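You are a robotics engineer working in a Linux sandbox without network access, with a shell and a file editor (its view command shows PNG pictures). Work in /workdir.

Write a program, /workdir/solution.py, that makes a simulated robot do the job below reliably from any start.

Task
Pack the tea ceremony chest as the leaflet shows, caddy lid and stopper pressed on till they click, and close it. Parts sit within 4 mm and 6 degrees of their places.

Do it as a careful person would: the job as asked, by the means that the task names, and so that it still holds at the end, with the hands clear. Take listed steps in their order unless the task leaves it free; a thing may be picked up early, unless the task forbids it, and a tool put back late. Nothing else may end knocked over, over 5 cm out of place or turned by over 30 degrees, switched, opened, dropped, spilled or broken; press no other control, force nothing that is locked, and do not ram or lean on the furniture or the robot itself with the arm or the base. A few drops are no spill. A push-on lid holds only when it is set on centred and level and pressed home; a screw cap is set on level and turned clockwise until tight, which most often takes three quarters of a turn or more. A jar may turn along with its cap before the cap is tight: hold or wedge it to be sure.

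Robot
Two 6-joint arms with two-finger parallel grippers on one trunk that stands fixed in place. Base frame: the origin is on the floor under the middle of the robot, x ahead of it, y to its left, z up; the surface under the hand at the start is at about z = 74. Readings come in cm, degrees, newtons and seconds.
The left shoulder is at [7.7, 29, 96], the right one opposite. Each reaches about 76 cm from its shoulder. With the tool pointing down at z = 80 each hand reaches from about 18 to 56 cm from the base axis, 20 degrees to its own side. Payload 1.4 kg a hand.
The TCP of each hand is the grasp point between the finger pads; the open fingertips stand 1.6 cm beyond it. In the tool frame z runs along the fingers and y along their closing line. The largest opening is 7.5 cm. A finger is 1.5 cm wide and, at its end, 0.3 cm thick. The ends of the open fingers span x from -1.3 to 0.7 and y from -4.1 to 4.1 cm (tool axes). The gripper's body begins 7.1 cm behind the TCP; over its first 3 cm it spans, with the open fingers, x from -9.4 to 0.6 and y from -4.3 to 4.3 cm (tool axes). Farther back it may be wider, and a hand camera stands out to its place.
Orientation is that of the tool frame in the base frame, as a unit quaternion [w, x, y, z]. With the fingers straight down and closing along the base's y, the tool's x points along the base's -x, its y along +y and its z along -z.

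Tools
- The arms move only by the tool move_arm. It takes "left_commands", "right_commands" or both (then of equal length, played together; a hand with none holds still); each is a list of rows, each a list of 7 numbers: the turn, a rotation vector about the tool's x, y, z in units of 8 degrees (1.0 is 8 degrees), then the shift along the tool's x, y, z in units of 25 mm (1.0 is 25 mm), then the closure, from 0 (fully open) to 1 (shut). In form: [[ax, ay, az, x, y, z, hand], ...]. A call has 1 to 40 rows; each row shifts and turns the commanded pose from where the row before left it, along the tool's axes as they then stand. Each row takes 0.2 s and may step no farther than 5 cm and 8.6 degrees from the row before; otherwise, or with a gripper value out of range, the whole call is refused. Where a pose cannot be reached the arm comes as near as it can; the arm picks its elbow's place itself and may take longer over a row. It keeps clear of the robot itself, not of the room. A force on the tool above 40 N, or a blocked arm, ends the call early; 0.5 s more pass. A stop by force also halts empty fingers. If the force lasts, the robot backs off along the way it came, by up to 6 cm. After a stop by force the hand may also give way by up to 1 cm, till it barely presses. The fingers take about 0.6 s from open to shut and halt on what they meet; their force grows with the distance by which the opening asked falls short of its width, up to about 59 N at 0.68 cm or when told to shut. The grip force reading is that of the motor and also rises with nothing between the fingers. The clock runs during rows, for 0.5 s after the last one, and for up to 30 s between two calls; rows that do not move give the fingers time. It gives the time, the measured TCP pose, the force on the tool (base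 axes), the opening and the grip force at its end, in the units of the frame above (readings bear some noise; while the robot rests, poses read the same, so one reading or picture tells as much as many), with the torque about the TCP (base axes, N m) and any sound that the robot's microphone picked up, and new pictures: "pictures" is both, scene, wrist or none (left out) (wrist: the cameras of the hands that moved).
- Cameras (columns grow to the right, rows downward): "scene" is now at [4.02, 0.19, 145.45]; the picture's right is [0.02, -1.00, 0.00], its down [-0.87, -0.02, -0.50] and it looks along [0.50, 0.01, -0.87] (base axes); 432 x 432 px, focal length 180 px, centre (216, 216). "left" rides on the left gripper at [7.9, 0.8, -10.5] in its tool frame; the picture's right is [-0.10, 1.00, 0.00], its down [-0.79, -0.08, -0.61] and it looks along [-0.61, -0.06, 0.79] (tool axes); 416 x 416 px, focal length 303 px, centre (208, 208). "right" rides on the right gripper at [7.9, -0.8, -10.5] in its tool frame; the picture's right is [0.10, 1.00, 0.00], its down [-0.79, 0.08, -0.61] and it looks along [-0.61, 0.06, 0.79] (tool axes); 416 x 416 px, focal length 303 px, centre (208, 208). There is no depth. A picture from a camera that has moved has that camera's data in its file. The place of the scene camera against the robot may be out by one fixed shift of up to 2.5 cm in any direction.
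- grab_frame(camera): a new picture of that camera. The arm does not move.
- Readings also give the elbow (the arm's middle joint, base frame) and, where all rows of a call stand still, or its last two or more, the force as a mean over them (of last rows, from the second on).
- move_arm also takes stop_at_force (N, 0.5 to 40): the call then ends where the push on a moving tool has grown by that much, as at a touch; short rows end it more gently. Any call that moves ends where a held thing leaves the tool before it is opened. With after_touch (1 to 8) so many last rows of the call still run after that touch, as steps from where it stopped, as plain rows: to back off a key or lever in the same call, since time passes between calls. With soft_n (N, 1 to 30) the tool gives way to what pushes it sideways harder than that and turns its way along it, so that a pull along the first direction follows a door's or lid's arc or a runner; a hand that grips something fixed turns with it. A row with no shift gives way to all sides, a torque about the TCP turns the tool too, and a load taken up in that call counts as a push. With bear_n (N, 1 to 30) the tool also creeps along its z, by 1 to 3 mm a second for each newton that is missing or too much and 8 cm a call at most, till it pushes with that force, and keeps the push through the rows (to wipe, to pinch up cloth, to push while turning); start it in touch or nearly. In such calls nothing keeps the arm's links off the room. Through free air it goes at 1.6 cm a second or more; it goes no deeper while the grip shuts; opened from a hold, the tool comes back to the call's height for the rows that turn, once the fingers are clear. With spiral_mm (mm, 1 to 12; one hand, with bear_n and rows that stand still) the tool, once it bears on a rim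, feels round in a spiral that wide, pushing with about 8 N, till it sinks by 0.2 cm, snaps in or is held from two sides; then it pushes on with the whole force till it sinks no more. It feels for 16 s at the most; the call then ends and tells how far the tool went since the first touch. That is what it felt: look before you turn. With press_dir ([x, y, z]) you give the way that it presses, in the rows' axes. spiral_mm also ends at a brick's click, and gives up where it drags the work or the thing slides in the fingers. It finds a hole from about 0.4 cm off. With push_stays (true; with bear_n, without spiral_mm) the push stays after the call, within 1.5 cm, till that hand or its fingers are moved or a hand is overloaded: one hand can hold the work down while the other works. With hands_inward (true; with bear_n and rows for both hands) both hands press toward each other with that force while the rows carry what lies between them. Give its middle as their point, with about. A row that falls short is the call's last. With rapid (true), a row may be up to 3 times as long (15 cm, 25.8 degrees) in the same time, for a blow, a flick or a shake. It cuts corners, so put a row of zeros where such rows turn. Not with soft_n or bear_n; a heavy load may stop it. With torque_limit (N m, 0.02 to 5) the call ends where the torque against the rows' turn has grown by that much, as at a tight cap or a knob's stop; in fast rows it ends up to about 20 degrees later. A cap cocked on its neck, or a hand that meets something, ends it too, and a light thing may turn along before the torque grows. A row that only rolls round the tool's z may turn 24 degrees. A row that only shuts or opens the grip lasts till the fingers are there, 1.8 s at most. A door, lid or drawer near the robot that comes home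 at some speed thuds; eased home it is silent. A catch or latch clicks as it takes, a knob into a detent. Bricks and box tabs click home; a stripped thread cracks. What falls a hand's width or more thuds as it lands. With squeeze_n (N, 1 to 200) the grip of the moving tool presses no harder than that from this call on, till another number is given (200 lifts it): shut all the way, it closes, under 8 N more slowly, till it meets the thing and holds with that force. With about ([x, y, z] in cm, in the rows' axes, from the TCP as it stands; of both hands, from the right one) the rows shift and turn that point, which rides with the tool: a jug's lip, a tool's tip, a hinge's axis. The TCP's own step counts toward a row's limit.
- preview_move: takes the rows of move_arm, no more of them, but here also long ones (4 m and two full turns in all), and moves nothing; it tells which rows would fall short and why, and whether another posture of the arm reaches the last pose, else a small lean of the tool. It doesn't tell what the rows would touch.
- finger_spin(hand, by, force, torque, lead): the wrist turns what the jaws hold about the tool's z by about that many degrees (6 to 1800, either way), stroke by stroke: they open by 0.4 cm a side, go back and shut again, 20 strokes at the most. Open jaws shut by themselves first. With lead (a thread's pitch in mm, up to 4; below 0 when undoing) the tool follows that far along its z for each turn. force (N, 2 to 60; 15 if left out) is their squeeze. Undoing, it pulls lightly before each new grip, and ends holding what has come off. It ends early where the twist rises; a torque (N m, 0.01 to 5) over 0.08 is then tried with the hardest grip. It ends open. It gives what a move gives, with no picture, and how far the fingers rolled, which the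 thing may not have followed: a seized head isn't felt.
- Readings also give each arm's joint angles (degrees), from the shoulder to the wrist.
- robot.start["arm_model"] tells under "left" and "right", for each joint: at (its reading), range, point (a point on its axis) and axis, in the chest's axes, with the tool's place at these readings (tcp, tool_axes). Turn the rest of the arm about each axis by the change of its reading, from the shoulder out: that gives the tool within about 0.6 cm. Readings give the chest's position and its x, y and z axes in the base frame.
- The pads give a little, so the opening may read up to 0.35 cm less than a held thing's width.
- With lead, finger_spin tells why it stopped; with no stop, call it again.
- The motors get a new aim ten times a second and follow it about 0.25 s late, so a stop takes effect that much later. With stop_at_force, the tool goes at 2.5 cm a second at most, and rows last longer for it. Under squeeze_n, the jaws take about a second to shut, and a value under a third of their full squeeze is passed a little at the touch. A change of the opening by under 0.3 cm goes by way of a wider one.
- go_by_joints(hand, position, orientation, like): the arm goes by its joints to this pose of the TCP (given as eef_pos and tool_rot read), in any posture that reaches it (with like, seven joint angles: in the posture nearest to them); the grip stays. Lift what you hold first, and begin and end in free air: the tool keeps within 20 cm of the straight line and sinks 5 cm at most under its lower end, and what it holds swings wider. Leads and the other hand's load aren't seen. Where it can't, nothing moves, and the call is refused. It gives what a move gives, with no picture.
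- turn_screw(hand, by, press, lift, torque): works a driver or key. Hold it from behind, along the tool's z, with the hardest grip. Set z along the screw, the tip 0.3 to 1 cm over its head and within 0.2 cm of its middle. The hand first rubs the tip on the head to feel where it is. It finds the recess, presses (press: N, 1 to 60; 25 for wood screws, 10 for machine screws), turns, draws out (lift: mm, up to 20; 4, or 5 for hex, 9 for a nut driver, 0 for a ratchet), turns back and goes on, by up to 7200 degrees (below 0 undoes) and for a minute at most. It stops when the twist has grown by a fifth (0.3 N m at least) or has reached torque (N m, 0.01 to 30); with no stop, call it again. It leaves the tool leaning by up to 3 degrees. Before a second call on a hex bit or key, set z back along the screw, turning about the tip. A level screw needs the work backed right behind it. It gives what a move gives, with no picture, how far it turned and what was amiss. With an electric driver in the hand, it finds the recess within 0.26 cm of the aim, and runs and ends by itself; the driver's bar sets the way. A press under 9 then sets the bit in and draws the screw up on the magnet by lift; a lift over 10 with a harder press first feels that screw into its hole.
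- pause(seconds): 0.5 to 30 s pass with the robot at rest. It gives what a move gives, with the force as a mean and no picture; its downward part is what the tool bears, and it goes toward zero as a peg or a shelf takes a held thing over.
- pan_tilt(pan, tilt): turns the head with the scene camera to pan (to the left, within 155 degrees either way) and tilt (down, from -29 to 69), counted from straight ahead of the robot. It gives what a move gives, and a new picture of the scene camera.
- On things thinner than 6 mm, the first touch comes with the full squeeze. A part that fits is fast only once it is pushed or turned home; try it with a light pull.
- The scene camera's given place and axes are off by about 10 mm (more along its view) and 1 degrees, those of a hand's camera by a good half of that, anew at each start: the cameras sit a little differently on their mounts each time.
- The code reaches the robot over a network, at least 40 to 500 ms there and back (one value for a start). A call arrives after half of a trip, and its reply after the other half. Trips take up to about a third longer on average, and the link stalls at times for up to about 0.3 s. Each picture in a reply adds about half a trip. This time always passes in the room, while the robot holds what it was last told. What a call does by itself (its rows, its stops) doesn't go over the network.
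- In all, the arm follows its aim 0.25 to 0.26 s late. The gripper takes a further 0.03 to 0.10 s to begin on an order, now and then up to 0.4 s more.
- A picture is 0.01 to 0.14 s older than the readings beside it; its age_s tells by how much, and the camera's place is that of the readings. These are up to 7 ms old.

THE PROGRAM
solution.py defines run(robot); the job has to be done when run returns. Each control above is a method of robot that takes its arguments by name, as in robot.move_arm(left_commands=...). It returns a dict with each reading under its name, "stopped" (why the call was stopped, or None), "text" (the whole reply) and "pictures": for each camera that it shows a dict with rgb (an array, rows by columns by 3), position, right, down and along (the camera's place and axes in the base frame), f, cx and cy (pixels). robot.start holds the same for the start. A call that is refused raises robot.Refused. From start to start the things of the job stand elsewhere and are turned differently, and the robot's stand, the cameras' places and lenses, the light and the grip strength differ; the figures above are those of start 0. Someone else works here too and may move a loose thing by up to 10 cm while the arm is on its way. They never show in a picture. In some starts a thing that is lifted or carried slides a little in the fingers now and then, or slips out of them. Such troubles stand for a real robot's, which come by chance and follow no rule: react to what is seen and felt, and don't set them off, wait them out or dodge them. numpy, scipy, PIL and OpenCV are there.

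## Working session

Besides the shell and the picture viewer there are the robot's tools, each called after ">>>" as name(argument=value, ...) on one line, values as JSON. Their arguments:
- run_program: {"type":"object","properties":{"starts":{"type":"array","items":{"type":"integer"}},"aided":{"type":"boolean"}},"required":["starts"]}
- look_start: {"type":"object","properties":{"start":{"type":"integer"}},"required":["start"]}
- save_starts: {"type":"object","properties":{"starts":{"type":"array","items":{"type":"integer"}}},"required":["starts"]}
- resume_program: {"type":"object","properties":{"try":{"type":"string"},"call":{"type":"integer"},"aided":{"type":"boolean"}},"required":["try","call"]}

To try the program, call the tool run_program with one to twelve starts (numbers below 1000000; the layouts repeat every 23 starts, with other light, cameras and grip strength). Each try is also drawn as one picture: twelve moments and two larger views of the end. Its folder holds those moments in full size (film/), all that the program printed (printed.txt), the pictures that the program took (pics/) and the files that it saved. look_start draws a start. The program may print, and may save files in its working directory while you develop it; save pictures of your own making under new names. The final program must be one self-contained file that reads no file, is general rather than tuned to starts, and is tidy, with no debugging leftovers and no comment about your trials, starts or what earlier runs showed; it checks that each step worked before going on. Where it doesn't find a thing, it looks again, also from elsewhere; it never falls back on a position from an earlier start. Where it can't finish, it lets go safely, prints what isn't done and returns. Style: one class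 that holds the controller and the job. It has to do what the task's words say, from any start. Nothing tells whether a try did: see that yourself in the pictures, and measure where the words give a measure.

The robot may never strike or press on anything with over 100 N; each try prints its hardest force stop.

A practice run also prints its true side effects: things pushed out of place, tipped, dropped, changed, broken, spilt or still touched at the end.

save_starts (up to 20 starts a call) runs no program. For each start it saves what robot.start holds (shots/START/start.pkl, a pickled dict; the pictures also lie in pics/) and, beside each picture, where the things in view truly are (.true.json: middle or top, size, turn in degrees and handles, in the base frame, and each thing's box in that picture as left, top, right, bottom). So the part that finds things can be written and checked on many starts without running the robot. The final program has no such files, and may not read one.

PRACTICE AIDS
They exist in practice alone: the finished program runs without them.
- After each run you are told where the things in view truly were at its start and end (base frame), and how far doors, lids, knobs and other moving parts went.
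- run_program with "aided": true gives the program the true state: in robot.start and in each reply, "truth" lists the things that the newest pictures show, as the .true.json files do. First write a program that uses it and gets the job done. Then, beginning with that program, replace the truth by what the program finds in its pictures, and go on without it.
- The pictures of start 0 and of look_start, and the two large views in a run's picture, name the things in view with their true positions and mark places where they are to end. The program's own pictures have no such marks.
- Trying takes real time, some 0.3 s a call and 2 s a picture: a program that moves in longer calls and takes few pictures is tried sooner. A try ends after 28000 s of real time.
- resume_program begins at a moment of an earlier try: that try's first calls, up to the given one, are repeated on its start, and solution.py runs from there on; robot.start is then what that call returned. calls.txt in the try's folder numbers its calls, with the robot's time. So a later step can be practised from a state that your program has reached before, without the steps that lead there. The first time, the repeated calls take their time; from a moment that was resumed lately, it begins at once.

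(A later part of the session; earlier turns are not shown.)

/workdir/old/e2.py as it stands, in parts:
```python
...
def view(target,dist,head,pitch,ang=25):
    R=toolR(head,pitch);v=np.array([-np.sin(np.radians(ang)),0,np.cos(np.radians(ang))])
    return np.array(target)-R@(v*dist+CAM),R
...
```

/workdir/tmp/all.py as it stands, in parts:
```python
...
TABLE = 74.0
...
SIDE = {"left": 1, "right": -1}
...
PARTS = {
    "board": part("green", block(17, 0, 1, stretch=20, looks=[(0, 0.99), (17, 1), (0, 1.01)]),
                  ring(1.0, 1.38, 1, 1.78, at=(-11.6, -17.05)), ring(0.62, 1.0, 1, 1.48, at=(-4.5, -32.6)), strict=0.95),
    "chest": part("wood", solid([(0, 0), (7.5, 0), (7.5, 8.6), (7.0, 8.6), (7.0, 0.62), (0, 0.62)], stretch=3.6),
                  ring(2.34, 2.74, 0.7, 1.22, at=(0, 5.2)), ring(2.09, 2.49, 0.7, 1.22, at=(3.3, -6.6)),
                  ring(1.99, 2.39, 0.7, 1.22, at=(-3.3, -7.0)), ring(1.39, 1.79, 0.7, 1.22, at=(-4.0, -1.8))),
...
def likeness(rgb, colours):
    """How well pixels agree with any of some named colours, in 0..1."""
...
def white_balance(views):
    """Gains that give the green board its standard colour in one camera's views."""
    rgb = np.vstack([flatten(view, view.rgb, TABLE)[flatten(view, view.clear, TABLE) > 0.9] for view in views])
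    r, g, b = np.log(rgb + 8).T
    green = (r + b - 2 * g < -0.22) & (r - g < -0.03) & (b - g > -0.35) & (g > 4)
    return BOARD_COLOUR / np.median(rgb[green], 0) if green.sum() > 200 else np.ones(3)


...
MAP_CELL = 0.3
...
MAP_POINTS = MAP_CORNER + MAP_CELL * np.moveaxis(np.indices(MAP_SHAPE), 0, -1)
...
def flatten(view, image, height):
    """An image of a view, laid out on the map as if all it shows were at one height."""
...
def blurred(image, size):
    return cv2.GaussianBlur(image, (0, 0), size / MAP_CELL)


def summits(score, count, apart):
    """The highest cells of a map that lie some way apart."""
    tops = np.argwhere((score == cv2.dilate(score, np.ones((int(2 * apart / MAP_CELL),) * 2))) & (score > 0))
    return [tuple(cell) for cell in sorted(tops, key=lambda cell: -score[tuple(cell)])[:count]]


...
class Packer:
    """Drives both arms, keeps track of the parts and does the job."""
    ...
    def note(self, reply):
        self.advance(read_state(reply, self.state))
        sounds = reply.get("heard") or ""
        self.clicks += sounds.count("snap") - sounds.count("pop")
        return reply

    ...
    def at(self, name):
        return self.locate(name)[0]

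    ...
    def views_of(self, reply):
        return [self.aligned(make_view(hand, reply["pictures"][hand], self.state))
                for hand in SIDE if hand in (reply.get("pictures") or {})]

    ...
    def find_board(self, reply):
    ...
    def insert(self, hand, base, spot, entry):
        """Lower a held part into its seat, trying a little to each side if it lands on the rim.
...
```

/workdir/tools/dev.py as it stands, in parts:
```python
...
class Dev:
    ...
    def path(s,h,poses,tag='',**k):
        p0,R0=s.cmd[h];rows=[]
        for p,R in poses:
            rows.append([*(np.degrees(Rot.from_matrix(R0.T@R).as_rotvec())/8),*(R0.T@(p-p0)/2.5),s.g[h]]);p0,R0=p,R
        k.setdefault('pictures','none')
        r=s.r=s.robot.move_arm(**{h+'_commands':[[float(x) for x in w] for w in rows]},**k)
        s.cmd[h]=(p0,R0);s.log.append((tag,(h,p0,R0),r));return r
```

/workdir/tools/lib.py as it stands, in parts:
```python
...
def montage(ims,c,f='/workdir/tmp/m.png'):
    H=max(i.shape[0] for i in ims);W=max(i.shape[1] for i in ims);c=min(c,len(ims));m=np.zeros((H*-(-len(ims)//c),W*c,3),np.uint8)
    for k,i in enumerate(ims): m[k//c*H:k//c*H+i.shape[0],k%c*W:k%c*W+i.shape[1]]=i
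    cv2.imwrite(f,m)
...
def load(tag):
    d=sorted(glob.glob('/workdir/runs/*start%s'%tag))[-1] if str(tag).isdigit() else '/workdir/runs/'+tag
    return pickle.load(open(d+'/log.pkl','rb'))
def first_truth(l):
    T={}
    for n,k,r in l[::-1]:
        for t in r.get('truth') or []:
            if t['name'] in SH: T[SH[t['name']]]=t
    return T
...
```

```bash
cd /workdir; cat > tmp/q.py <<'E'
import sys;sys.path.insert(0,'/workdir/tools')
from lib import *
def board_guess(views):
    green, seen = np.moveaxis(sum(flatten(view, np.dstack([view.clear * likeness(view.rgb * view.gains, ["green"]), view.clear]), TABLE + 1) for view in views), -1, 0)
    share = green / (seen + 0.5)
    size = 2 * PARTS["board"].high[1::-1] / MAP_CELL
    score = blurred(2 * cv2.boxFilter(share, -1, tuple(size.astype(int)), normalize=False, borderType=cv2.BORDER_CONSTANT) - cv2.boxFilter(share, -1, tuple((size+50).astype(int)), normalize=False, borderType=cv2.BORDER_CONSTANT),1.5)
    return MAP_POINTS[summits(score, 1, 1.0)[0]], share
ims=[]
for f in sorted(glob.glob('/workdir/sv/*.pkl')):
    l=pickle.load(open(f,'rb'));P=Packer(Record(Refused=Exception,start=l[0][2]));V=[]
    for i,(c,k,r) in enumerate(l):
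        if i: P.note(r)
        V+=P.views_of(r)
    P.find_board(r);t=first_truth(l)['board']
    P.gains={h:white_balance([v for v in V if v.hand==h]) for h in SIDE}
    for v in V: v.gains=P.gains[v.hand]
    g,sh=board_guess(V);ims.append(np.dstack([(255*sh[::-1,::-1]).astype(np.uint8)]*3)[::2,::2])
    print(f[12:-4],t['centre'][:2],t['yaw'],'scene',P.at('board')[:2,3]-t['centre'][:2],'hands',g-t['centre'][:2],*[board_guess([v for v in V if v.hand==h])[0]-t['centre'][:2] for h in SIDE])
montage(ims,5)
E
rm -f tmp/m.png; python tmp/q.py
```

```text
0 [44.5, 2.0] -90.0 scene [1.8 4. ] hands [-2.7  0.4] [-3.9  7. ] [-0.9 -0.5]
10 [44.5, 12.3] -90.0 scene [ 5.4 -2.4] hands [ 0.  -0.3] [-1.2  1.2] [ 1.8 -1.2]
100 [44.5, -3.0] -90.0 scene [-2.7 -2.1] hands [-0.9 -0.3] [-0.6  2.1] [ 0. -3.]
101 [44.3, -2.1] -91.0 scene [ 2.9 -0. ] hands [-0.4 -0.9] [2.6 2.1] [-1.6 -4.5]
102 [44.5, 12.3] -90.0 scene [0.  1.5] hands [-0.9  0.3] [-2.1  1.8] [ 1.8 -0.6]
107 [49.5, 7.0] -90.0 scene [0.1 1.4] hands [ 0.1 -1.9] [-0.8  1.1] [ 1.  -3.4]
11 [44.5, 2.0] -90.0 scene [-1.2  3.7] hands [ 0.  -1.1] [-1.2 -1.1] [ 1.2 -1.7]
116 [44.5, 2.0] -90.0 scene [0.6 1.9] hands [-1.8 -1.4] [-2.4 -1.7] [-0.6 -2.6]
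117 [44.5, 2.0] -90.0 scene [0.3 3.1] hands [-1.5 -0.2] [-1.8  0.4] [-0.6 -0.8]
118 [44.5, 2.0] -90.0 scene [-0.3 -2. ] hands [-0.9 -0.2] [-1.8  2.2] [ 0.3 -0.8]
119 [44.1, 4.4] -88.0 scene [3.1 1. ] hands [-1.1 -1.7] [-1.1 -5.3] [-0.2 -2.6]
12 [49.1, -13.6] -91.0 scene [2.  0.1] hands [-2.2 -0.5] [-1.9  1. ] [-2.2 -1.4]
120 [48.7, 9.3] -89.0 scene [0.6 0.3] hands [-2.1 -0.6] [-3.9  0.3] [ 0.9 -0.9]
121 [49.5, -3.0] -90.0 scene [-1.4  0.6] hands [-0.5  0. ] [-0.8  1.2] [-0.2 -0.6]
127 [49.1, -13.6] -91.0 scene [-1.9 -0.8] hands [-1.6 -0.8] [-1.9  0.1] [-1.6 -1.4]
129 [49.5, -8.0] -90.0 scene [0.1 2. ] hands [-1.7 -1. ] [-3.5 -2.2] [-1.1 -1.3]
13 [44.5, 2.0] -90.0 scene [-0.3  1.9] hands [-0.6 -1.1] [-1.8  1.6] [ 1.2 -2.9]
132 [49.5, 7.0] -90.0 scene [-2.9  1.7] hands [-0.8 -0.7] [-2.  -0.4] [ 0.7 -1. ]
135 [48.9, -2.6] -90.0 scene [1.  0.2] hands [-1.1 -3.1] [-1.7 -4.6] [-0.5 -3.4]
137 [49.5, 7.0] -90.0 scene [-0.2  0.5] hands [-0.2 -1. ] [-1.1  1.1] [ 1.  -2.2]
19 [44.5, 2.0] -90.0 scene [1.2 0.7] hands [ 0.  -0.8] [-0.6  2.5] [ 0.9 -1.4]
2 [44.5, 2.0] -90.0 scene [-0.3  0.1] hands [-1.2 -0.5] [-1.8  0.1] [-0.3 -2. ]
4 [44.1, 4.4] -88.0 scene [-2.  1.] hands [-1.4 -1.4] [-1.4 -8.6] [ 0.1 -1.1]
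6 [49.5, -3.0] -90.0 scene [1.3 3.3] hands [-0.8 -0.3] [-0.8  1.5] [-0.5 -1.8]
8 [44.5, -3.0] -90.0 scene [ 2.1 -1.2] hands [-0.9 -0.6] [-0.3  1.8] [-0.3 -3.3]
9 [44.3, -2.1] -91.0 scene [1.1 3.6] hands [-1.3 -0.9] [2.9 2.1] [-2.2 -3. ]
```

View /workdir/tmp/m.png

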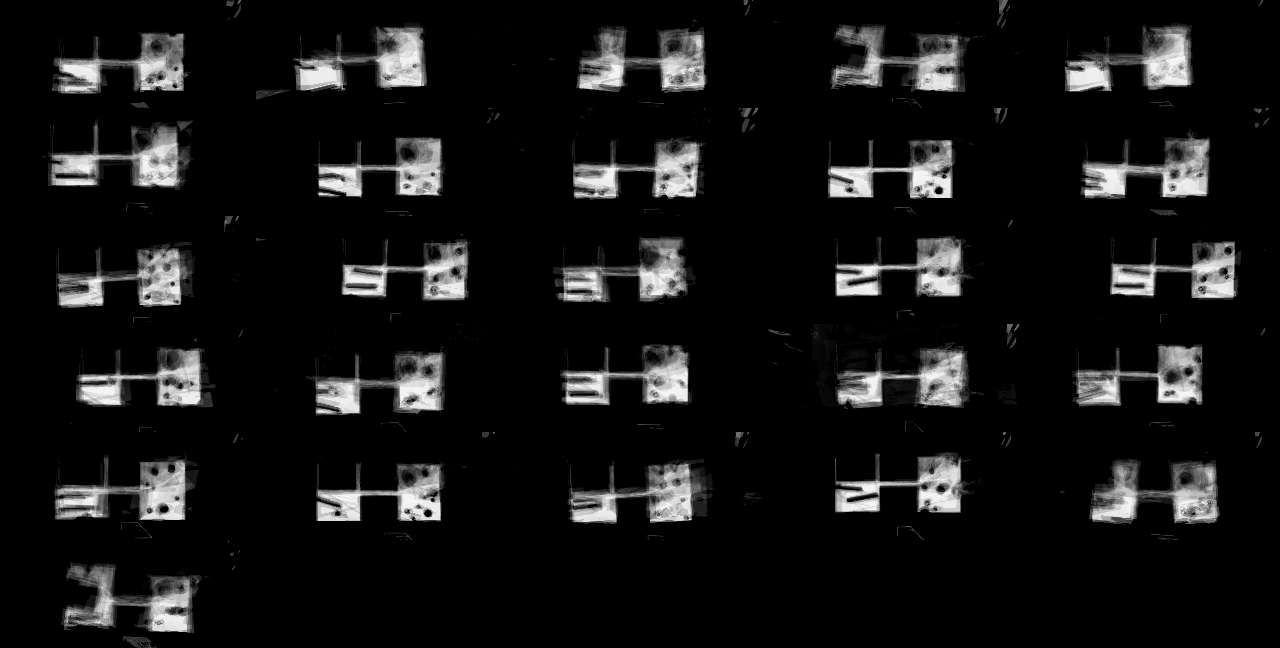

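```bash
cd /workdir; cat src/g_motion.py src/h_plan.py
```

```text
    # ---------------------------------------------------------------------------- motion

    def anchor(self, hand):
        """Give an arm in free air a known command again, by an absolute move to where it is."""
        arm, q = self.arms[hand], self.state.q[hand]
        T = forward(hand, q)[0]
        turn = twist_of(T)[3:]
        quaternion = np.r_[np.cos(norm(turn) / 2), unit(turn) * np.sin(norm(turn) / 2)]
        with suppress(self.robot.Refused):
            self.note(self.robot.go_by_joints(hand=hand, position=T[:3, 3].tolist(), orientation=quaternion.tolist(),
                                              like=np.insert(q / DEG, 2, 0).tolist()))
            arm.command, arm.lost = q, False

    def send(self, commands, **options):
        """Play a list of joint commands for each of the given hands."""
        rows = {hand: rows_between(hand, [self.arms[hand].command, *path], self.arms[hand].opening)
                for hand, path in commands.items()}
        length, starts = max(map(len, rows.values())), {hand: self.at(hand)[:3, 3] for hand in SIDE}
        for own in rows.values():
            own += [[0.0] * 6 + own[-1][6:]] * (length - len(own))
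        for first in range(0, length, 40):
            reply = self.note(self.robot.move_arm(**{hand + "_commands": own[first:first + 40]
                                                     for hand, own in rows.items()}, **options))
            short = bool(reply["stopped"]) or any("out of reach" in key for key in reply)
            if short:
                break
        for hand, path in commands.items():
            arm = self.arms[hand]
            arm.command = self.state.q[hand] if short else path[-1]
            arm.lost |= short
        for hand, arm in self.arms.items():
            name = self.held(hand)
            if name and self.state.opening[hand] < max(arm.width - 0.6, 0.3 * arm.width):
                back = (starts[hand] - self.at(hand)[:3, 3]) * (1, 1, 0)
                T = shifted(self.at(name), back * 5 / max(norm(back), 10))
                self.put(name, shifted(T, -UP * depth_under(name, T, self.parts(name))), "board")
                self.lose(name, "slipped out of the fingers")
        if short:
            raise RuntimeError("an arm was stopped on its way")
        return reply

    def leads(self, hand, q):
        """How far each joint's command must be ahead of it to move it down, and to move it up."""
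        load = strains(hand, q, 0)[2]
        return np.outer([-1, 1], BAND + 0.07 * DEG * abs(load)) + 0.025 * DEG * load + self.arms[hand].leads.T

    def follow(self, paths, free=True, rest=0, **options):
        """Move through lists of motor angles, commanding each joint ahead by its friction."""
        commands, ways, before = {}, {}, self.state.q
        for hand, path in paths.items():
            commands[hand], way = [], np.zeros(6)
            for q, step in zip(path, np.diff([before[hand], *path], axis=0)):
                way = np.where(abs(step) > 0.02 * DEG, np.sign(step), way * (step * way > 0))
                down, up = self.leads(hand, q)
                commands[hand].append(q + (up + down) / 2 + way * (up - down) / 2)
            commands[hand] += commands[hand][-1:] * rest
            ways[hand] = way
        reply = self.send(commands, **options)
        for hand in paths:
            self.learn_friction(hand, ways[hand], self.state.q[hand] - before[hand], free)
        return reply

    def learn_friction(self, hand, way, gone, free):
        """After a move in free air, note how far behind its command each joint came to rest."""
        arm, q = self.arms[hand], self.state.q[hand]
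        keep = np.exp(-0.02 - abs(gone).max() / (60 * DEG))
        arm.leads, arm.doubt = keep * arm.leads, keep ** 2 * arm.doubt + (1 - keep ** 2) * BAND_DOUBT
        for j, misses in enumerate((arm.command - q - self.leads(hand, q)).T):
            slid = abs(gone[j]) > 0.15 * DEG and abs(gone).max() < 4 * DEG
            edge = int((gone[j] if slid else way[j] or misses.sum()) > 0)
            if free and (slid or way[j] or misses.prod() > 0):
                gain = arm.doubt[j, edge] / (arm.doubt[j, edge, edge] + LANDING[j] ** 2)
                arm.leads[j] += gain * misses[edge]
                arm.doubt[j] -= np.outer(gain, arm.doubt[j, edge])

    def levers(self, hand, point):
        """How each joint shifts a point of the tool and turns the tool, in base axes."""
        tool, _, twists = forward(hand, self.state.q[hand])
        return adjoint(pose(-apply(tool, point))) @ twists

    def settle(self, hand, goal, point, tolerances, tries, slant=UP):
        """Creep up on a tool pose till a point of the tool is close to its place: across a slant, along it, and in angle."""
        wanted = forward(hand, self.reach(hand, goal))[0]
        scale = np.diag(1 / np.repeat(tolerances, (2, 1, 2, 1)))
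        scale[:2, 2] = -slant[:2] / tolerances[0]
        for _ in range(tries):
            q = self.state.q[hand]
            tool = forward(hand, q)[0]
            error = scale @ np.r_[apply(wanted, point) - apply(tool, point), twist_of(wanted @ inverse(tool))[3:]]
            doubt = np.sqrt(self.arms[hand].doubt.diagonal(0, 1, 2).T + LANDING ** 2)
            step = cheapest_step(scale @ self.levers(hand, point), error, 0.6 * doubt)
            if norm(error) < 1.5 or not step.any():
                break
            self.follow({hand: [q + 0.7 * step, q + step]}, rest=1)

    def reach(self, hand, T):
        q = self.motor_joints(hand, T)
        if joint_room(q) < 0.5 * DEG:
            raise RuntimeError("the %s hand cannot reach %s" % (hand, T[:3, 3].round()))
        return q

    def line(self, hand, *goals, speed=0.35, free=True):
        """Move the tool along straight lines through some poses."""
        path = [self.state.q[hand]]
        for start, goal in zip((self.at(hand), *goals), goals):
            step = twist_of(inverse(start) @ goal)
            path += [self.reach(hand, start @ nudge(step * share)) for share in np.linspace(0, 1, 7)[1:]]
        self.make_way(hand, path[2::2], ARM_GAP - 0.8)
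        self.follow({hand: paced(hand, path, speed)}, free, rest=1)

    def safe_height(self):
        """The height above which nothing stands, wherever the parts are."""
        return self.at(self.box)[2, 3] + RIMS[self.box] if self.box in self.nodes else TABLE + 10

    def route(self, hand, goal):
        """The lowest arched joint path to a goal that keeps the hand and its load clear of the parts, and well above them."""
        name, start, base = self.held(hand), self.state.q[hand], self.at(hand + " base")
        balls, parts, best = hand_balls(self.state.opening[hand]), self.parts(*self.contents(hand)), (-1.0, None)
        if name:
            balls = np.vstack([balls, np.pad(apply(self.nodes[name].local, PARTS[name].points), ((0, 0), (0, 1)))])
        for height in TABLE + np.arange(6, 37, 2):
            path = rounded(hand, [start, raised(hand, start, height), raised(hand, goal, height), goal])
            tools = np.array([base @ forward(hand, q + self.arms[hand].errors[0])[0] for q in path])
            points, away = apply(tools, balls[:, :3]), norm(tools[:, None, :2, 3] - tools[[0, -1], :2, 3])
            room = np.min([clearance(points, parts) - balls[:, 3], body_gaps(tools, balls) + 3,
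                           2 + (points[..., 2] - self.safe_height()) / 4], -1)
            spare = (room - np.minimum(2.5, (room[:, None, [0, -1]] + 0.25 * away - 0.3).min(-1))).min()
            best = max(best, (spare, path), key=lambda pair: pair[0])
            if spare >= 0:
                break
        if best[1] is None:
            raise RuntimeError("the %s hand has no free way" % hand)
        return best[1]

    def arm_gap(self, hand, path, others=()):
        """How near an arm comes, along a joint path, to the other one: as it stands, and at some other angles."""
        own, other = (np.vstack([arm_balls(arm, q, OPEN_HAND) for q in angles])
                      for arm, angles in ((hand, path), (OTHER[hand], [self.state.q[OTHER[hand]], *others])))
        return (cdist(own[:, :3], other[:, :3]) - own[:, 3:] - other[:, 3]).min()

    def make_way(self, hand, path, gap):
        """Park the other arm if it is idle and near a joint path of this one."""
        for outward in (15, 55):
            if not self.held(OTHER[hand]) and self.arm_gap(hand, path) < gap:
                self.park(OTHER[hand], outward)

    def travel(self, hand, T):
        """Take a hand over the parts to a pose."""
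        if self.arms[hand].lost:
            self.anchor(hand)
        path = self.route(hand, self.reach(hand, T))
        self.make_way(hand, path, ARM_GAP)
        self.follow({hand: paced(hand, path, 0.6 if self.held(hand) else 0.9)}, rest=1)
        self.anchor(hand)

    def park(self, hand, outward=15):
        """Swing an idle arm out to its own side, by the way that leaves it most room."""
        if self.arms[hand].lost:
            self.anchor(hand)
        q, goal = self.state.q[hand], joints_for(hand, parked(hand, outward))
        up, out = raised(hand, q, TABLE + 17) - q, np.eye(6)[0] * np.clip(goal[0] - q[0], -25 * DEG, 0)

        def room(path):
            tools = np.array([self.at(hand) @ inverse(forward(hand, q)[0]) @ forward(hand, step)[0] for step in path])
            return min(self.arm_gap(hand, path) - 1.5, gaps(tools, OPEN_HAND, self.parts()).min(), 2)

        paths = [rounded(hand, [q, q + first, q + up + out, goal]) for first in (up, up + out / 3, up + out, out / 3, out)]
        self.follow({hand: paced(hand, max(paths, key=lambda path: room(path[2:]) + room(path[6:])))})

    def set_opening(self, hand, opening):
        self.arms[hand].opening = min(opening, WIDE)
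        self.send({hand: [self.arms[hand].command]}, squeeze_n=SQUEEZE)

    def relax(self, hand):
        """Take the strain off an arm that bears on something."""
        self.send({hand: [self.state.q[hand]]})

    # -------------------------------------------------------------------------- planning

    def prices(self, hand, tools, opening, rise, parts, margin=0.05):
        """How awkward each of a stack of tool poses is: infinite if it, or the way up from it, cannot be had."""
        to_base = inverse(self.at(hand + " base"))
        q = np.array([joints_for(hand, to_base @ shifted(tools, height * UP)) for height in (0, rise)])
        room = joint_room(q - self.arms[hand].errors[0]).min(0)
        able = (room > 4 * DEG) & (tools[..., 2, 2] < -0.3)
        result = np.full(room.shape, np.inf)
        if able.any():
            tools, balls = tools[able], hand_balls(min(opening, WIDE))
            near = {name: T for name, T in parts.items() if distance(name, T, tools[:, :3, 3]).min() < 16}
            spare = gaps(tools, balls, near) - 0.05 * (-balls[:, 2]).clip(0)
            spare = np.array([spare[:, balls[:, 2] > 0.5].min(1), spare[:, balls[:, 2] < 0.5].min(1)])
            result[able] = (np.where(spare.min(0) > margin, 2.5 * ((1 - spare).clip(0) ** 2).sum(0), np.inf)
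                            + 1.5 * (1 - room[able] / (25 * DEG)).clip(0) ** 2 + 2 * abs(tools[:, 2, 1])
                            + 0.15 * abs(q[0][able] - self.state.q[hand]).max(-1) + 0.2 * abs(q[0][able][:, 5])
                            + sum(3 * np.exp(-(((tools - bad) / (0.5, 0.5, 0.5, 4)) ** 2).sum((1, 2))) for bad in self.mishaps))
        return result

    def options(self, name, T, ways):
        """The price of holding a part at a pose: by hand, by grip, and by the part's symmetries."""
        parts = self.parts(name)
        tools, rise = T @ symmetries(name) @ ways.tools[:, None], rise_for(name, T, parts)
        result = np.empty((2, *tools.shape[:2]))
        for k, hand in enumerate(SIDE):
            for width in set(ways.widths):
                result[k, ways.widths == width] = self.prices(hand, tools[ways.widths == width], width + SLACK, rise, parts)
        return result + ways.prices[:, None] / 2

    def plan(self, name, goals, sliding=False):
        """The first move on the cheapest way to bring a part to one of some poses, or None.

        Gives the hand, the tool's pose in the part's frame, the width there, and where to set the part down.
        """
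        ways, targets, stops = grips(name, sliding), list(zip(goals, goals)), None
        sunk = np.clip(-clearance(apply(self.at(name), PARTS[name].points), self.parts(name)).min() + 0.07, 0, 0.4)
        here = self.options(name, shifted(self.at(name), sunk * UP), ways)
        onward = [self.options(name, goal, ways).min(-1) for goal in goals]
        for _ in range(0 if sliding else 2):
            if (here.min(-1) + onward).min() < max(9, here.min() + np.min(onward) + 3):
                break
            stops = stops or [((let_go, rest), *[self.options(name, T, ways).min(-1) for T in (let_go, rest)[:1 + (name in MARKS)]])
                              for let_go, rest in stages(name, self.at(name), self.parts(name), self.reserved)]
            least = np.min(onward, 0)
            onward += [stop[1] + (stop[-1] + least).min() + 2 for stop in stops]
            targets += [stop[0] for stop in stops]
        total = here.min(-1) + onward
        target, side, way = np.unravel_index(total.argmin(), total.shape)
        if np.isfinite(total.min()):
            return Record(hand=list(SIDE)[side], tool=symmetries(name)[here[side, way].argmin()] @ ways.tools[way],
                          width=ways.widths[way], number=target, target=targets[target][0], rest=targets[target][1], last=target < len(goals),
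                          sliding=sliding)

    def watch(self, hand, points, name, distances=(19, 23, 28, 34), eyes=(), others=()):
        """Bring a hand's camera to where it best sees some points of a part, from another side than some eyes.

        The other arm may be about to pass through some joint angles; the first of them is the one to watch.
        """
        middle, parts = points.mean(0), self.parts(name)
        bearing, mount = to_polar(hand, pose(middle))[0], self.nodes[hand + " camera"].local
        tools = np.array([aim(middle, bearing + heading * DEG, pitch * DEG) @ pose(-apply(mount, far * np.array([aside, -0.28, 1])))
                          for heading in range(-100, 101, 20) for pitch in range(-30, 51, 10)
                          for far in distances for aside in (-0.3, 0, 0.3)])
        prices = 0.3 * self.prices(hand, tools, WIDE, 0, {})
        able = np.isfinite(prices) & (tools[:, 0, 3] > 23) & (tools[:, 2, 3] > (TABLE + 11 if others else self.safe_height() + 3.5))
        tools, places = tools[able], apply(tools[able], mount[:3, 3][None])
        sight, reach = unit(points - places), norm(points - places)
        other = self.body(OTHER[hand], *others[:1], fingers=True)
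        offsets = other[:, :3] - places
        along = sight @ np.swapaxes(offsets, 1, 2)
        depth = along.clip(0, reach[..., None])
        blocked = (norm(offsets)[:, None] ** 2 + depth * (depth - 2 * along) < other[:, 3].clip(0.6) ** 2).any(-1)
        x, y, z = np.moveaxis(apply(inverse(tools @ mount), points), -1, 0)
        blocked |= (abs(x) > np.where(y < -0.1 * z, 0.64, 0.25) * z) | (abs(y + 0.16 * z) > 0.48 * z)
        alike = np.max([unit(middle - places[:, 0]) @ unit(middle - eye) for eye in (middle, *eyes)], 0).clip(0.5)
        prices = prices[able] + 3 * blocked.mean(1) + 0.04 * reach.mean(1) + 0.2 * reach.std(1) * bool(others) + 1.5 * alike
        best, least = None, np.inf
        for k in np.argsort(prices):
            if prices[k] > least - 0.1:
                break
            price = prices[k] + 3 * (hidden(points, places[k, 0], parts) & ~blocked[k]).mean()
            q = self.motor_joints(hand, tools[k])
            if (price < least and gaps(tools[k], OPEN_HAND, self.parts()).min() > 2.5
                    and self.arm_gap(hand, [q], others) > ARM_GAP + 0.5
                    and (not self.held(OTHER[hand]) or self.arm_gap(hand, self.route(hand, q)[2:]) > ARM_GAP - 0.5)):
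                best, least = tools[k], price
        if best is not None:
            self.arms[hand].opening = WIDE
            self.travel(hand, best)
        return best is not None
```

```bash
cd /workdir; cat src/i_handle.py src/y_job.py
```

```text
    # -------------------------------------------------------------------------- handling

    def widest(self, name, tool, width):
        """The widest useful opening with which the fingers have room round a part."""
        for opening in np.minimum(width + np.array([2.4, 1.7, 1.2, SLACK]), WIDE):
            points = apply(tool, hand_balls(opening)[:-len(HAND_BALLS), :3])
            if all(distance(other, T, points).min() > 0.3 for other, T in self.parts(name, "board").items()):
                break
        return opening

    def lift(self, hand, height):
        """Go straight up, by so much or as far as the arm can."""
        ends = [shifted(self.at(hand), rise * UP) for rise in np.arange(0.5, height + 0.3, 0.5)]
        able = np.cumprod([joint_room(self.motor_joints(hand, T)) > DEG and body_gaps(T, OPEN_HAND).min() > 0 for T in ends]).sum()
        if able:
            self.line(hand, ends[able - 1], free=False)

    def pick(self, name, plan):
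        """Take hold of a part as planned.  False if it turns out to lie elsewhere."""
        hand, planned = plan.hand, self.at(name)
        tool, rise = planned @ plan.tool, rise_for(name, planned, self.parts(name))
        self.arms[hand].opening = self.widest(name, tool, plan.width)
        self.travel(hand, shifted(tool, rise * UP))
        for height in (1.6, 0):
            self.shake(name, 0.05)
            if self.confirm(name, self.look(hand), 0.6 if height and name != self.last_found else 0.4) is False:
                self.lose(name, "is not where it was")
            off, angle = misfit(name, self.at(name), planned)
            goal = shifted(self.at(name) @ plan.tool, height * way_out(tool))
            if off > 0.7 or angle > 10 * DEG or joint_room(self.motor_joints(hand, goal)) < DEG:
                self.lift(hand, tool[2, 3] + rise - self.at(hand)[2, 3])
                return False
            self.line(hand, goal)
        self.settle(hand, self.at(name) @ plan.tool, PAD, (0.08, 0.04, DEG, DEG), 4)
        if norm(apply(self.at(hand) - self.at(name) @ plan.tool, PAD)) > 0.4:
            self.mishaps.append(tool)
            self.lose(name, "is blocked from this side")
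        self.set_opening(hand, 0)
        width = self.state.opening[hand]
        if not max(plan.width - 0.7, 0.05) < width < plan.width + 0.5:
            self.set_opening(hand, max(width, plan.width) + SLACK)
            self.mishaps.append(tool)
            self.lose(name, "was missed by the fingers")
        error = twist_of(inverse(self.at(hand)) @ self.at(name) @ plan.tool)
        self.put(name, self.at(hand) @ nudge(error * [1, 0, 1, 0, 1, 0]) @ inverse(plan.tool), hand)
        self.shake(name, 0.22)
        if name == "bowl":
            self.loosen(name, 0.05, 7 * DEG, self.at(hand) @ pose(PAD))
        self.arms[hand].width, self.arms[hand].sliding = width, plan.sliding
        return True

    def let_go(self, hand, carrier):
        """Open the fingers round the part that they hold and draw them off it."""
        name = self.held(hand)
        self.relax(hand)
        self.attach(name, carrier)
        self.set_opening(hand, self.widest(name, self.at(hand), self.state.opening[hand] + 0.2))
        if abs(self.at(hand)[2, 1]) > 0.3:
            self.line(hand, shifted(self.at(hand), 2.5 * way_out(self.at(hand))), speed=0.2, free=False)
        self.lift(hand, max(4.5, rise_for(name, self.at(name), self.parts(name)) - 1))
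        self.shake(name, 0.2)

    def set_down(self, hand, base, spot):
        """Bring a held part to a spot in the frame of another.  False if the present grip doesn't allow it."""
        name = self.held(hand)
        entry = 0 if base in ("board", "bowl") else PLACES[name][2]
        for _ in range(3):
            parts = self.parts(name)
            rise = rise_for(name, self.at(base) @ spot, parts)
            prices = self.prices(hand, self.tool_for(name, base, spot @ symmetries(name)),
                                 self.arms[hand].width + SLACK, rise, parts, -0.15)
            if np.isinf(prices.min()):
                return False
            spot = spot @ symmetries(name)[prices.argmin()]
            planned = self.tool_for(name, base, spot)
            self.travel(hand, shifted(planned, rise * UP))
            if base != "board":
                self.witness(hand, [shifted(planned, height * UP) for height in (entry + 0.3, -0.5, rise / 2)])
            self.shake(name, 0.12)
            self.look_again(name, base)
            if norm(apply(self.tool_for(name, base, spot), PAD) - apply(planned, PAD)) < 0.7:
                break
        self.line(hand, *(self.tool_for(name, base, spot, height) for height in (rise - 0.7, entry + 0.7)))
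        self.look_again(name, base)
        if base == "board":
            self.line(hand, self.tool_for(name, base, spot, -0.15), speed=0.2, free=False)
        else:
            self.insert(hand, base, spot, entry)
        self.let_go(hand, "board" if base == "board" else self.box)
        return True

    def tool_for(self, name, base, spot, height=0.0):
        """The tool pose that has a held part so high over a spot in the frame of another."""
        return shifted(self.at(base) @ spot @ inverse(self.nodes[name].local), height * UP)

    def look_again(self, name, base):
        """See anew how a part lies in its hand, and where the one is that it goes into."""
        hand = self.nodes[name].parent
        views = self.look(hand) if base == "board" else self.look(OTHER[hand], hand)
        if base != "board" and self.confirm(self.box, views) is False:
            self.lose(self.box, "is not where it was")
        for other in [name] if base in ("board", self.box) else [base, name]:
            self.confirm(other, views)

    def witness(self, hand, tools):
        """Bring the other hand's camera to watch this hand's part at the first of some poses, clear of them all."""
        name = self.held(hand)
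        points = apply(tools[0] @ self.nodes[name].local, PARTS[name].points[::6])
        self.watch(OTHER[hand], points, name, eyes=[apply(tools[0], self.nodes[hand + " camera"].local[:3, 3])],
                   others=[self.reach(hand, tool) for tool in tools])

    def insert(self, hand, base, spot, entry):
        """Lower a held part into its seat, trying a little to each side if it lands on the rim.

        The part passes the rim by the shoulder alone, so that the other joints' friction cannot lead it astray.
        """
        name = self.held(hand)
        foot = UP * PARTS[name].high[2] * (spot[2, 2] < 0)
        tolerances = (0.03, 0.15, DEG, 3 * DEG) if PARTS[name].round else (0.03, 0.15, 0.6 * DEG, 0.25 * DEG)
        for aside in DITHER:
            point = apply(self.nodes[name].local, foot)
            swing = self.levers(hand, point)[:3, 1]
            slant = swing / swing[2]
            for _ in range(3):
                hover = shifted(self.tool_for(name, base, spot, entry), aside + 0.35 * slant)
                self.settle(hand, hover, point, tolerances, 8, slant)
                self.look_again(name, base)
                miss = apply(self.at(name) - self.at(base) @ spot, foot) - entry * UP - aside
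                if norm(miss - miss[2] * slant) < 0.06:
                    break
            tool = self.tool_for(name, base, spot)
            drop = np.eye(6)[1] * (tool[2, 3] + entry - 0.2 - self.at(hand)[2, 3]) / swing[2]
            self.follow({hand: [self.state.q[hand] + share * drop for share in (0.3, 0.65, 1)]}, False)
            self.mark("dipped", hand, tool)
            for depth in (0.75, 1.1) if entry else ():
                self.line(hand, shifted(tool, (entry - depth) * UP), speed=0.2, free=False)
                self.mark("lowered", hand, tool)
                if self.at(hand)[2, 3] < tool[2, 3] + entry - 0.3:
                    break
            if self.at(hand)[2, 3] < tool[2, 3] + entry - 0.3 or not entry or name in CLICKING:
                break
            self.lift(hand, 0.7)
        else:
            self.mishaps.append(tool)
            raise RuntimeError("the %s does not go into its seat" % name)
        if self.at(hand)[2, 3] > tool[2, 3] + 0.1:
            self.line(hand, shifted(tool, -0.15 * UP), speed=0.2, free=False)
            self.mark("home", hand, tool)
        if name in CLICKING:
            self.press(hand, name, 14)

    def clicked(self, name):
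        return self.clicks > CLICKING.index(name)

    def press(self, hand, name, most):
        """Press straight down on a part, harder and harder, till it clicks or so many newtons are reached."""
        q, per_newton = self.state.q[hand], -0.01 * self.levers(hand, PAD)[2] / STIFFNESS
        for force in np.arange(3.5, most + 1, 3.5):
            if not self.clicked(name):
                self.send({hand: list(np.linspace(self.arms[hand].command, q + force * per_newton, 4)[1:])})
                self.mark("press %d" % force, hand, self.at(name))

    def press_on(self, name):
        """Press a lid or stopper that sits on its place home with the shut fingertips."""
        top = apply(self.at(name), UP * PARTS[name].high[2])
        tools = np.array([aim(top, heading * DEG, pitch * DEG) @ pose(-TIP) for heading in range(0, 360, 15) for pitch in (0, 10, 20)])
        prices = np.array([self.prices(hand, tools, 0, 6, self.parts(name)) for hand in SIDE])
        side, way = np.unravel_index(prices.argmin(), prices.shape)
        hand, tool = list(SIDE)[side], inverse(self.at(name)) @ tools[way]
        self.arms[hand].opening = 0.1
        self.travel(hand, shifted(tools[way], 6 * UP))
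        for height in (1.5, 0.3):
            self.confirm(name, self.look(hand))
            self.line(hand, shifted(self.at(name) @ tool, height * UP))
        self.settle(hand, shifted(self.at(name) @ tool, 0.3 * UP), TIP, (0.06, 0.15, 2 * DEG, 3 * DEG), 4)
        self.line(hand, shifted(self.at(name) @ tool, -0.15 * UP), speed=0.2, free=False)
        self.press(hand, name, 25)
        self.relax(hand)
        self.lift(hand, 6)
        return self.sits(name) and self.clicked(name)

    def mark(self, what, hand, tool):
        pass

    def move(self, name, base, spots):
        """Take a part one move nearer to one of some spots in the frame of another.  True once it is there."""
        plan = self.plan(name, [self.at(base) @ spot for spot in spots])
        if plan is None:
            self.bring_in_reach(name)
            return False
        if not self.pick(name, plan):
            return False
        self.lift(plan.hand, rise_for(name, self.at(name), self.parts(name)))
        self.confirm(name, self.look(plan.hand))
        base = base if plan.last else "board"
        if self.set_down(plan.hand, base, spots[plan.number] if plan.last else inverse(self.at(base)) @ plan.target):
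            if base == "board":
                self.see_resting(name, plan.hand, self.at(name) @ inverse(plan.target) @ plan.rest)
            return plan.last
        self.set_aside(plan.hand)
        return False

    def see_resting(self, name, hand, T):
        """See how a part has come to rest that a hand has just left at about this pose."""
        tipped = misfit(name, self.at(name), T)[1] > 10 * DEG
        self.rest(name, T)
        if tipped or not self.confirm(name, self.look(hand)):
            self.search(name)

    def set_aside(self, hand):
        """Set a held part down on any free spot."""
        name = self.held(hand)
        for T, _ in stages(name, self.at(name), self.parts(name), self.reserved):
            if self.set_down(hand, "board", inverse(self.at("board")) @ T):
                return
        raise RuntimeError("there is no room to set the %s down" % name)

    def rake(self, name):
        """Draw a part that is too far off to grip nearer, with the shut fingers laid over it."""
        points, parts = apply(self.at(name), PARTS[name].points), self.parts(name)
        middle = points.mean(0)
        hand = min(SIDE, key=lambda hand: norm(middle - shoulder(hand)))
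        bearing, radius = to_polar(hand, pose(middle))[:2]
        out = yawed(bearing)[:3, 0]
        edge = np.r_[middle[:2], points[:, 2].max() - 0.55] + out * ((points - middle) @ out).max()
        beyond = np.repeat([1.2, 0.6, 0, -0.8, -1.6], 12)
        turns = [pose(turn=np.cross(out, UP) * lean * DEG) @ aim((0, 0, 0), bearing + heading * DEG, pitch * DEG)
                 for lean in (45, 50, 55) for heading in (-90, 90) for pitch in (5, 15)] * 5
        tools = np.array([placed(turn, edge + far * out) @ pose((0, 0, -1.55)) for turn, far in zip(turns, beyond)])
        prices = self.prices(hand, tools, 0, 4, parts) - 3 * beyond
        if radius < 58 or np.isinf(prices.min()):
            self.lose(name, "lies where no grip brings it to its place")
        tool = tools[prices.argmin()]
        way = 0.5 * np.cumprod([clearance(points - far * out + 0.5 * UP, parts).min() > 0.3
                                for far in np.arange(1, 9, 0.5)]).sum()
        self.arms[hand].opening = 0
        self.travel(hand, shifted(tool, 4 * UP))
        self.confirm(name, self.look(hand))
        tool = shifted(tool, np.clip(apply(self.at(name), PARTS[name].points).mean(0) - middle, -1, 1) - 0.3 * UP)
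        self.line(hand, tool, shifted(tool, -way * out), speed=0.2, free=False)
        self.lift(hand, 6)
        self.search(name)

    # ------------------------------------------------------------------------------- job

    def persist(self, name, step, tries=14):
        """Repeat a step on a part till it reports success, putting things right after each mishap."""
        troubled = False
        for _ in range(tries):
            try:
                if troubled:
                    self.recover()
                troubled = False
                if name in self.missing:
                    self.search(name)
                if step(name):
                    return
            except self.troubles as trouble:
                print("Trying again:", trouble)
                troubled = True
        raise RuntimeError("the %s could not be brought to its place" % name)

    def recover(self):
        """Leave both hands empty and clear of the parts, and find the chest if it is not where it was."""
        for hand, arm in self.arms.items():
            if self.held(hand) and arm.sliding:
                self.let_go(hand, "board")
            self.lift(hand, self.safe_height() + 5 + 5 * bool(self.held(hand)) - self.at(hand)[2, 3])
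        if self.box in self.missing:
            self.search(self.box)
        for hand in SIDE:
            if self.held(hand):
                self.set_aside(hand)

    def clear_away(self, name):
        """Move a part out of the area that is kept free.  True once it is out."""
        if sample(free_map({}, self.reserved), map_pixels(apply(self.at(name), PARTS[name].points))).min() > 0.7:
            return True
        spots = [inverse(self.at("board")) @ T for T, _ in stages(name, np.eye(4), self.parts(name), self.reserved)]
        return self.move(name, "board", spots)

    def make_room(self, name, way):
        """Clear the loose parts out of the way along which an open box is to slide."""
        outline = apply(self.at(name), PARTS[name].points)
        self.reserved = [np.vstack([outline, outline + way])]
        for other in reversed(PLACES):
            if other not in (name, *self.done):
                self.persist(other, self.clear_away)

    def bring_in_reach(self, name):
        """Help a part that no grip brings to its place: draw the chest nearer, or else the part."""
        if not self.done or self.draw_near(self.box):
            if name != "tier":
                self.rake(name)
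            elif self.draw_near(name):
                self.make_room(name, (-8, 2, 0))

    def draw_near(self, name):
        """Slide an open box by its wall towards the spot where the hands reach it best.  True if it is there."""
        start, (target, within) = self.at(name), WORK_SPOTS["chest" if name == self.box else name]
        room, outline = free_map(self.parts(name, *self.contents(name)), []), PARTS[name].points

        def cost(T):
            return max(norm(T[:2, 3] - target) - within, 0) + 0.1 * norm((T - start)[:2, 3])

        def free(T):
            spare = sample(room, map_pixels(np.linspace(apply(start, outline), apply(T, outline), 12))).min(1)
            return (spare > np.minimum(1, spare[0] - 0.3 + np.linspace(0, 0.15, 12) * norm((T - start)[:2, 3]))).all()

        yaw, height = (yaw_of(self.at("board")), start[2, 3]) if name == self.box else (yaw_of(start), TABLE + 1)
        goals = [yawed(turn, (*(start[:2, 3] + (x, y)), height))
                 for x in range(-24, 11) for y in range(-14, 15) for turn in (yaw, yaw_of(start))]
        goal = next(filter(free, sorted(goals, key=cost)), start)
        if cost(start) < max(cost(goal) + 1.2, 3):
            return True
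        plan = self.plan(name, [goal], sliding=True)
        if plan is None:
            self.lose(name, "cannot be gripped by its wall")
        if self.pick(name, plan):
            tool = goal @ inverse(self.nodes[name].local)
            self.line(plan.hand, placed(tool, np.r_[tool[:2, 3], self.at(plan.hand)[2, 3]]), speed=0.25, free=False)
            self.let_go(plan.hand, "board")
            if not self.confirm(name, self.look(plan.hand)):
                self.lose(name, "is not where it was left")
        return False

    def place(self, name):
        """What a part goes into, and its pose there.

        In the bowl, which has some play in its ring, that is halfway between the middles of the two.
        Once it has clicked on, the cap carries the caddy.
        """
        base, at, _ = PLACES[name]
        if name == "cap" and self.clicked(name):
            base, at = "bowl", np.add(at, PLACES["caddy"][1])
        if base == "bowl":
            at = at + apply(inverse(self.at(base)) @ self.at("chest"), np.array(PLACES[base][1])) * (0.5, 0.5, 0)
        return base, pose(at)

    def sits(self, name):
        """Look whether a part is at its place.  In the bowl nothing guides it, so a few tries go into centring it."""
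        if misfit(name, self.at(name), self.at(PLACES[name][0]) @ pose(PLACES[name][1]))[0] > 1.5:
            return False
        self.shake(self.box, 0.05)
        views = self.look(*SIDE)
        if self.confirm(self.box, views) is False and name != "lid":
            self.lose(self.box, "is not where it was")
        if not self.confirm(name, views):
            self.search(name)
        base, spot = self.place(name)
        shape, error = PARTS[name], inverse(self.at(base) @ spot) @ self.at(name)
        limit = min(0.11 + 0.04 * self.landings[name] + 0.08 * (name == "cap"), 0.32) if base == "bowl" else 0.36
        return (norm(apply(error, shape.middle)[:2]) < limit and misfit(name, error, np.eye(4))[1] < 5 * DEG
                and apply(error, shape.points)[:, 2].max() < shape.points[:, 2].max() + 0.28)

    def pack(self, name):
        """Take a part a step towards its place in the chest.  True once it is seen, or heard, to sit there."""
        if name == "stopper" and self.clicked(name):
            return True
        if self.sits(name):
            if name not in CLICKING or self.clicked(name):
                return True
            if self.press_on(name):
                return False
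        if self.box == "chest" and norm(self.at("chest")[:2, 3] - self.chest_left_at) > 3:
            if not self.draw_near("chest"):
                return False
            self.chest_left_at = self.at("chest")[:2, 3]
        base, spot = self.place(name)
        self.landings[name] += self.move(name, base, [spot])
        return False

    def work(self):
        self.survey()
        self.make_room("chest", (WORK_SPOTS["chest"][0][0] - self.at("chest")[0, 3], 0, 0))
        for name in PLACES:
            self.persist(name, self.pack)
            self.done.append(name)
            if name == "tier":
                self.attach("tier", "board")
                self.rest("tier", self.at("tier"))
                self.attach("chest", "tier")
                self.box = "tier"

    def withdraw(self):
        """Put down what a hand still holds, and take both hands clear of the work."""
        with suppress(*self.troubles):
            self.recover()
        for hand in sorted(SIDE, key=lambda hand: self.state.q[hand][0]):
            with suppress(*self.troubles):
                for name in self.contents(hand)[:1]:
                    depth = depth_under(name, self.at(name), self.parts(name))
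                    self.line(hand, shifted(self.at(hand), -depth * UP), speed=0.2, free=False)
                    self.let_go(hand, "board")
                self.park(hand)


def run(robot):
    packer = Packer(robot)
    try:
        packer.work()
        print("The chest is packed and closed.")
    except packer.troubles as trouble:
        print("Stopped: %s.  Not done: %s." % (trouble, ", ".join(name for name in PLACES if name not in packer.done)))
    packer.withdraw()
```

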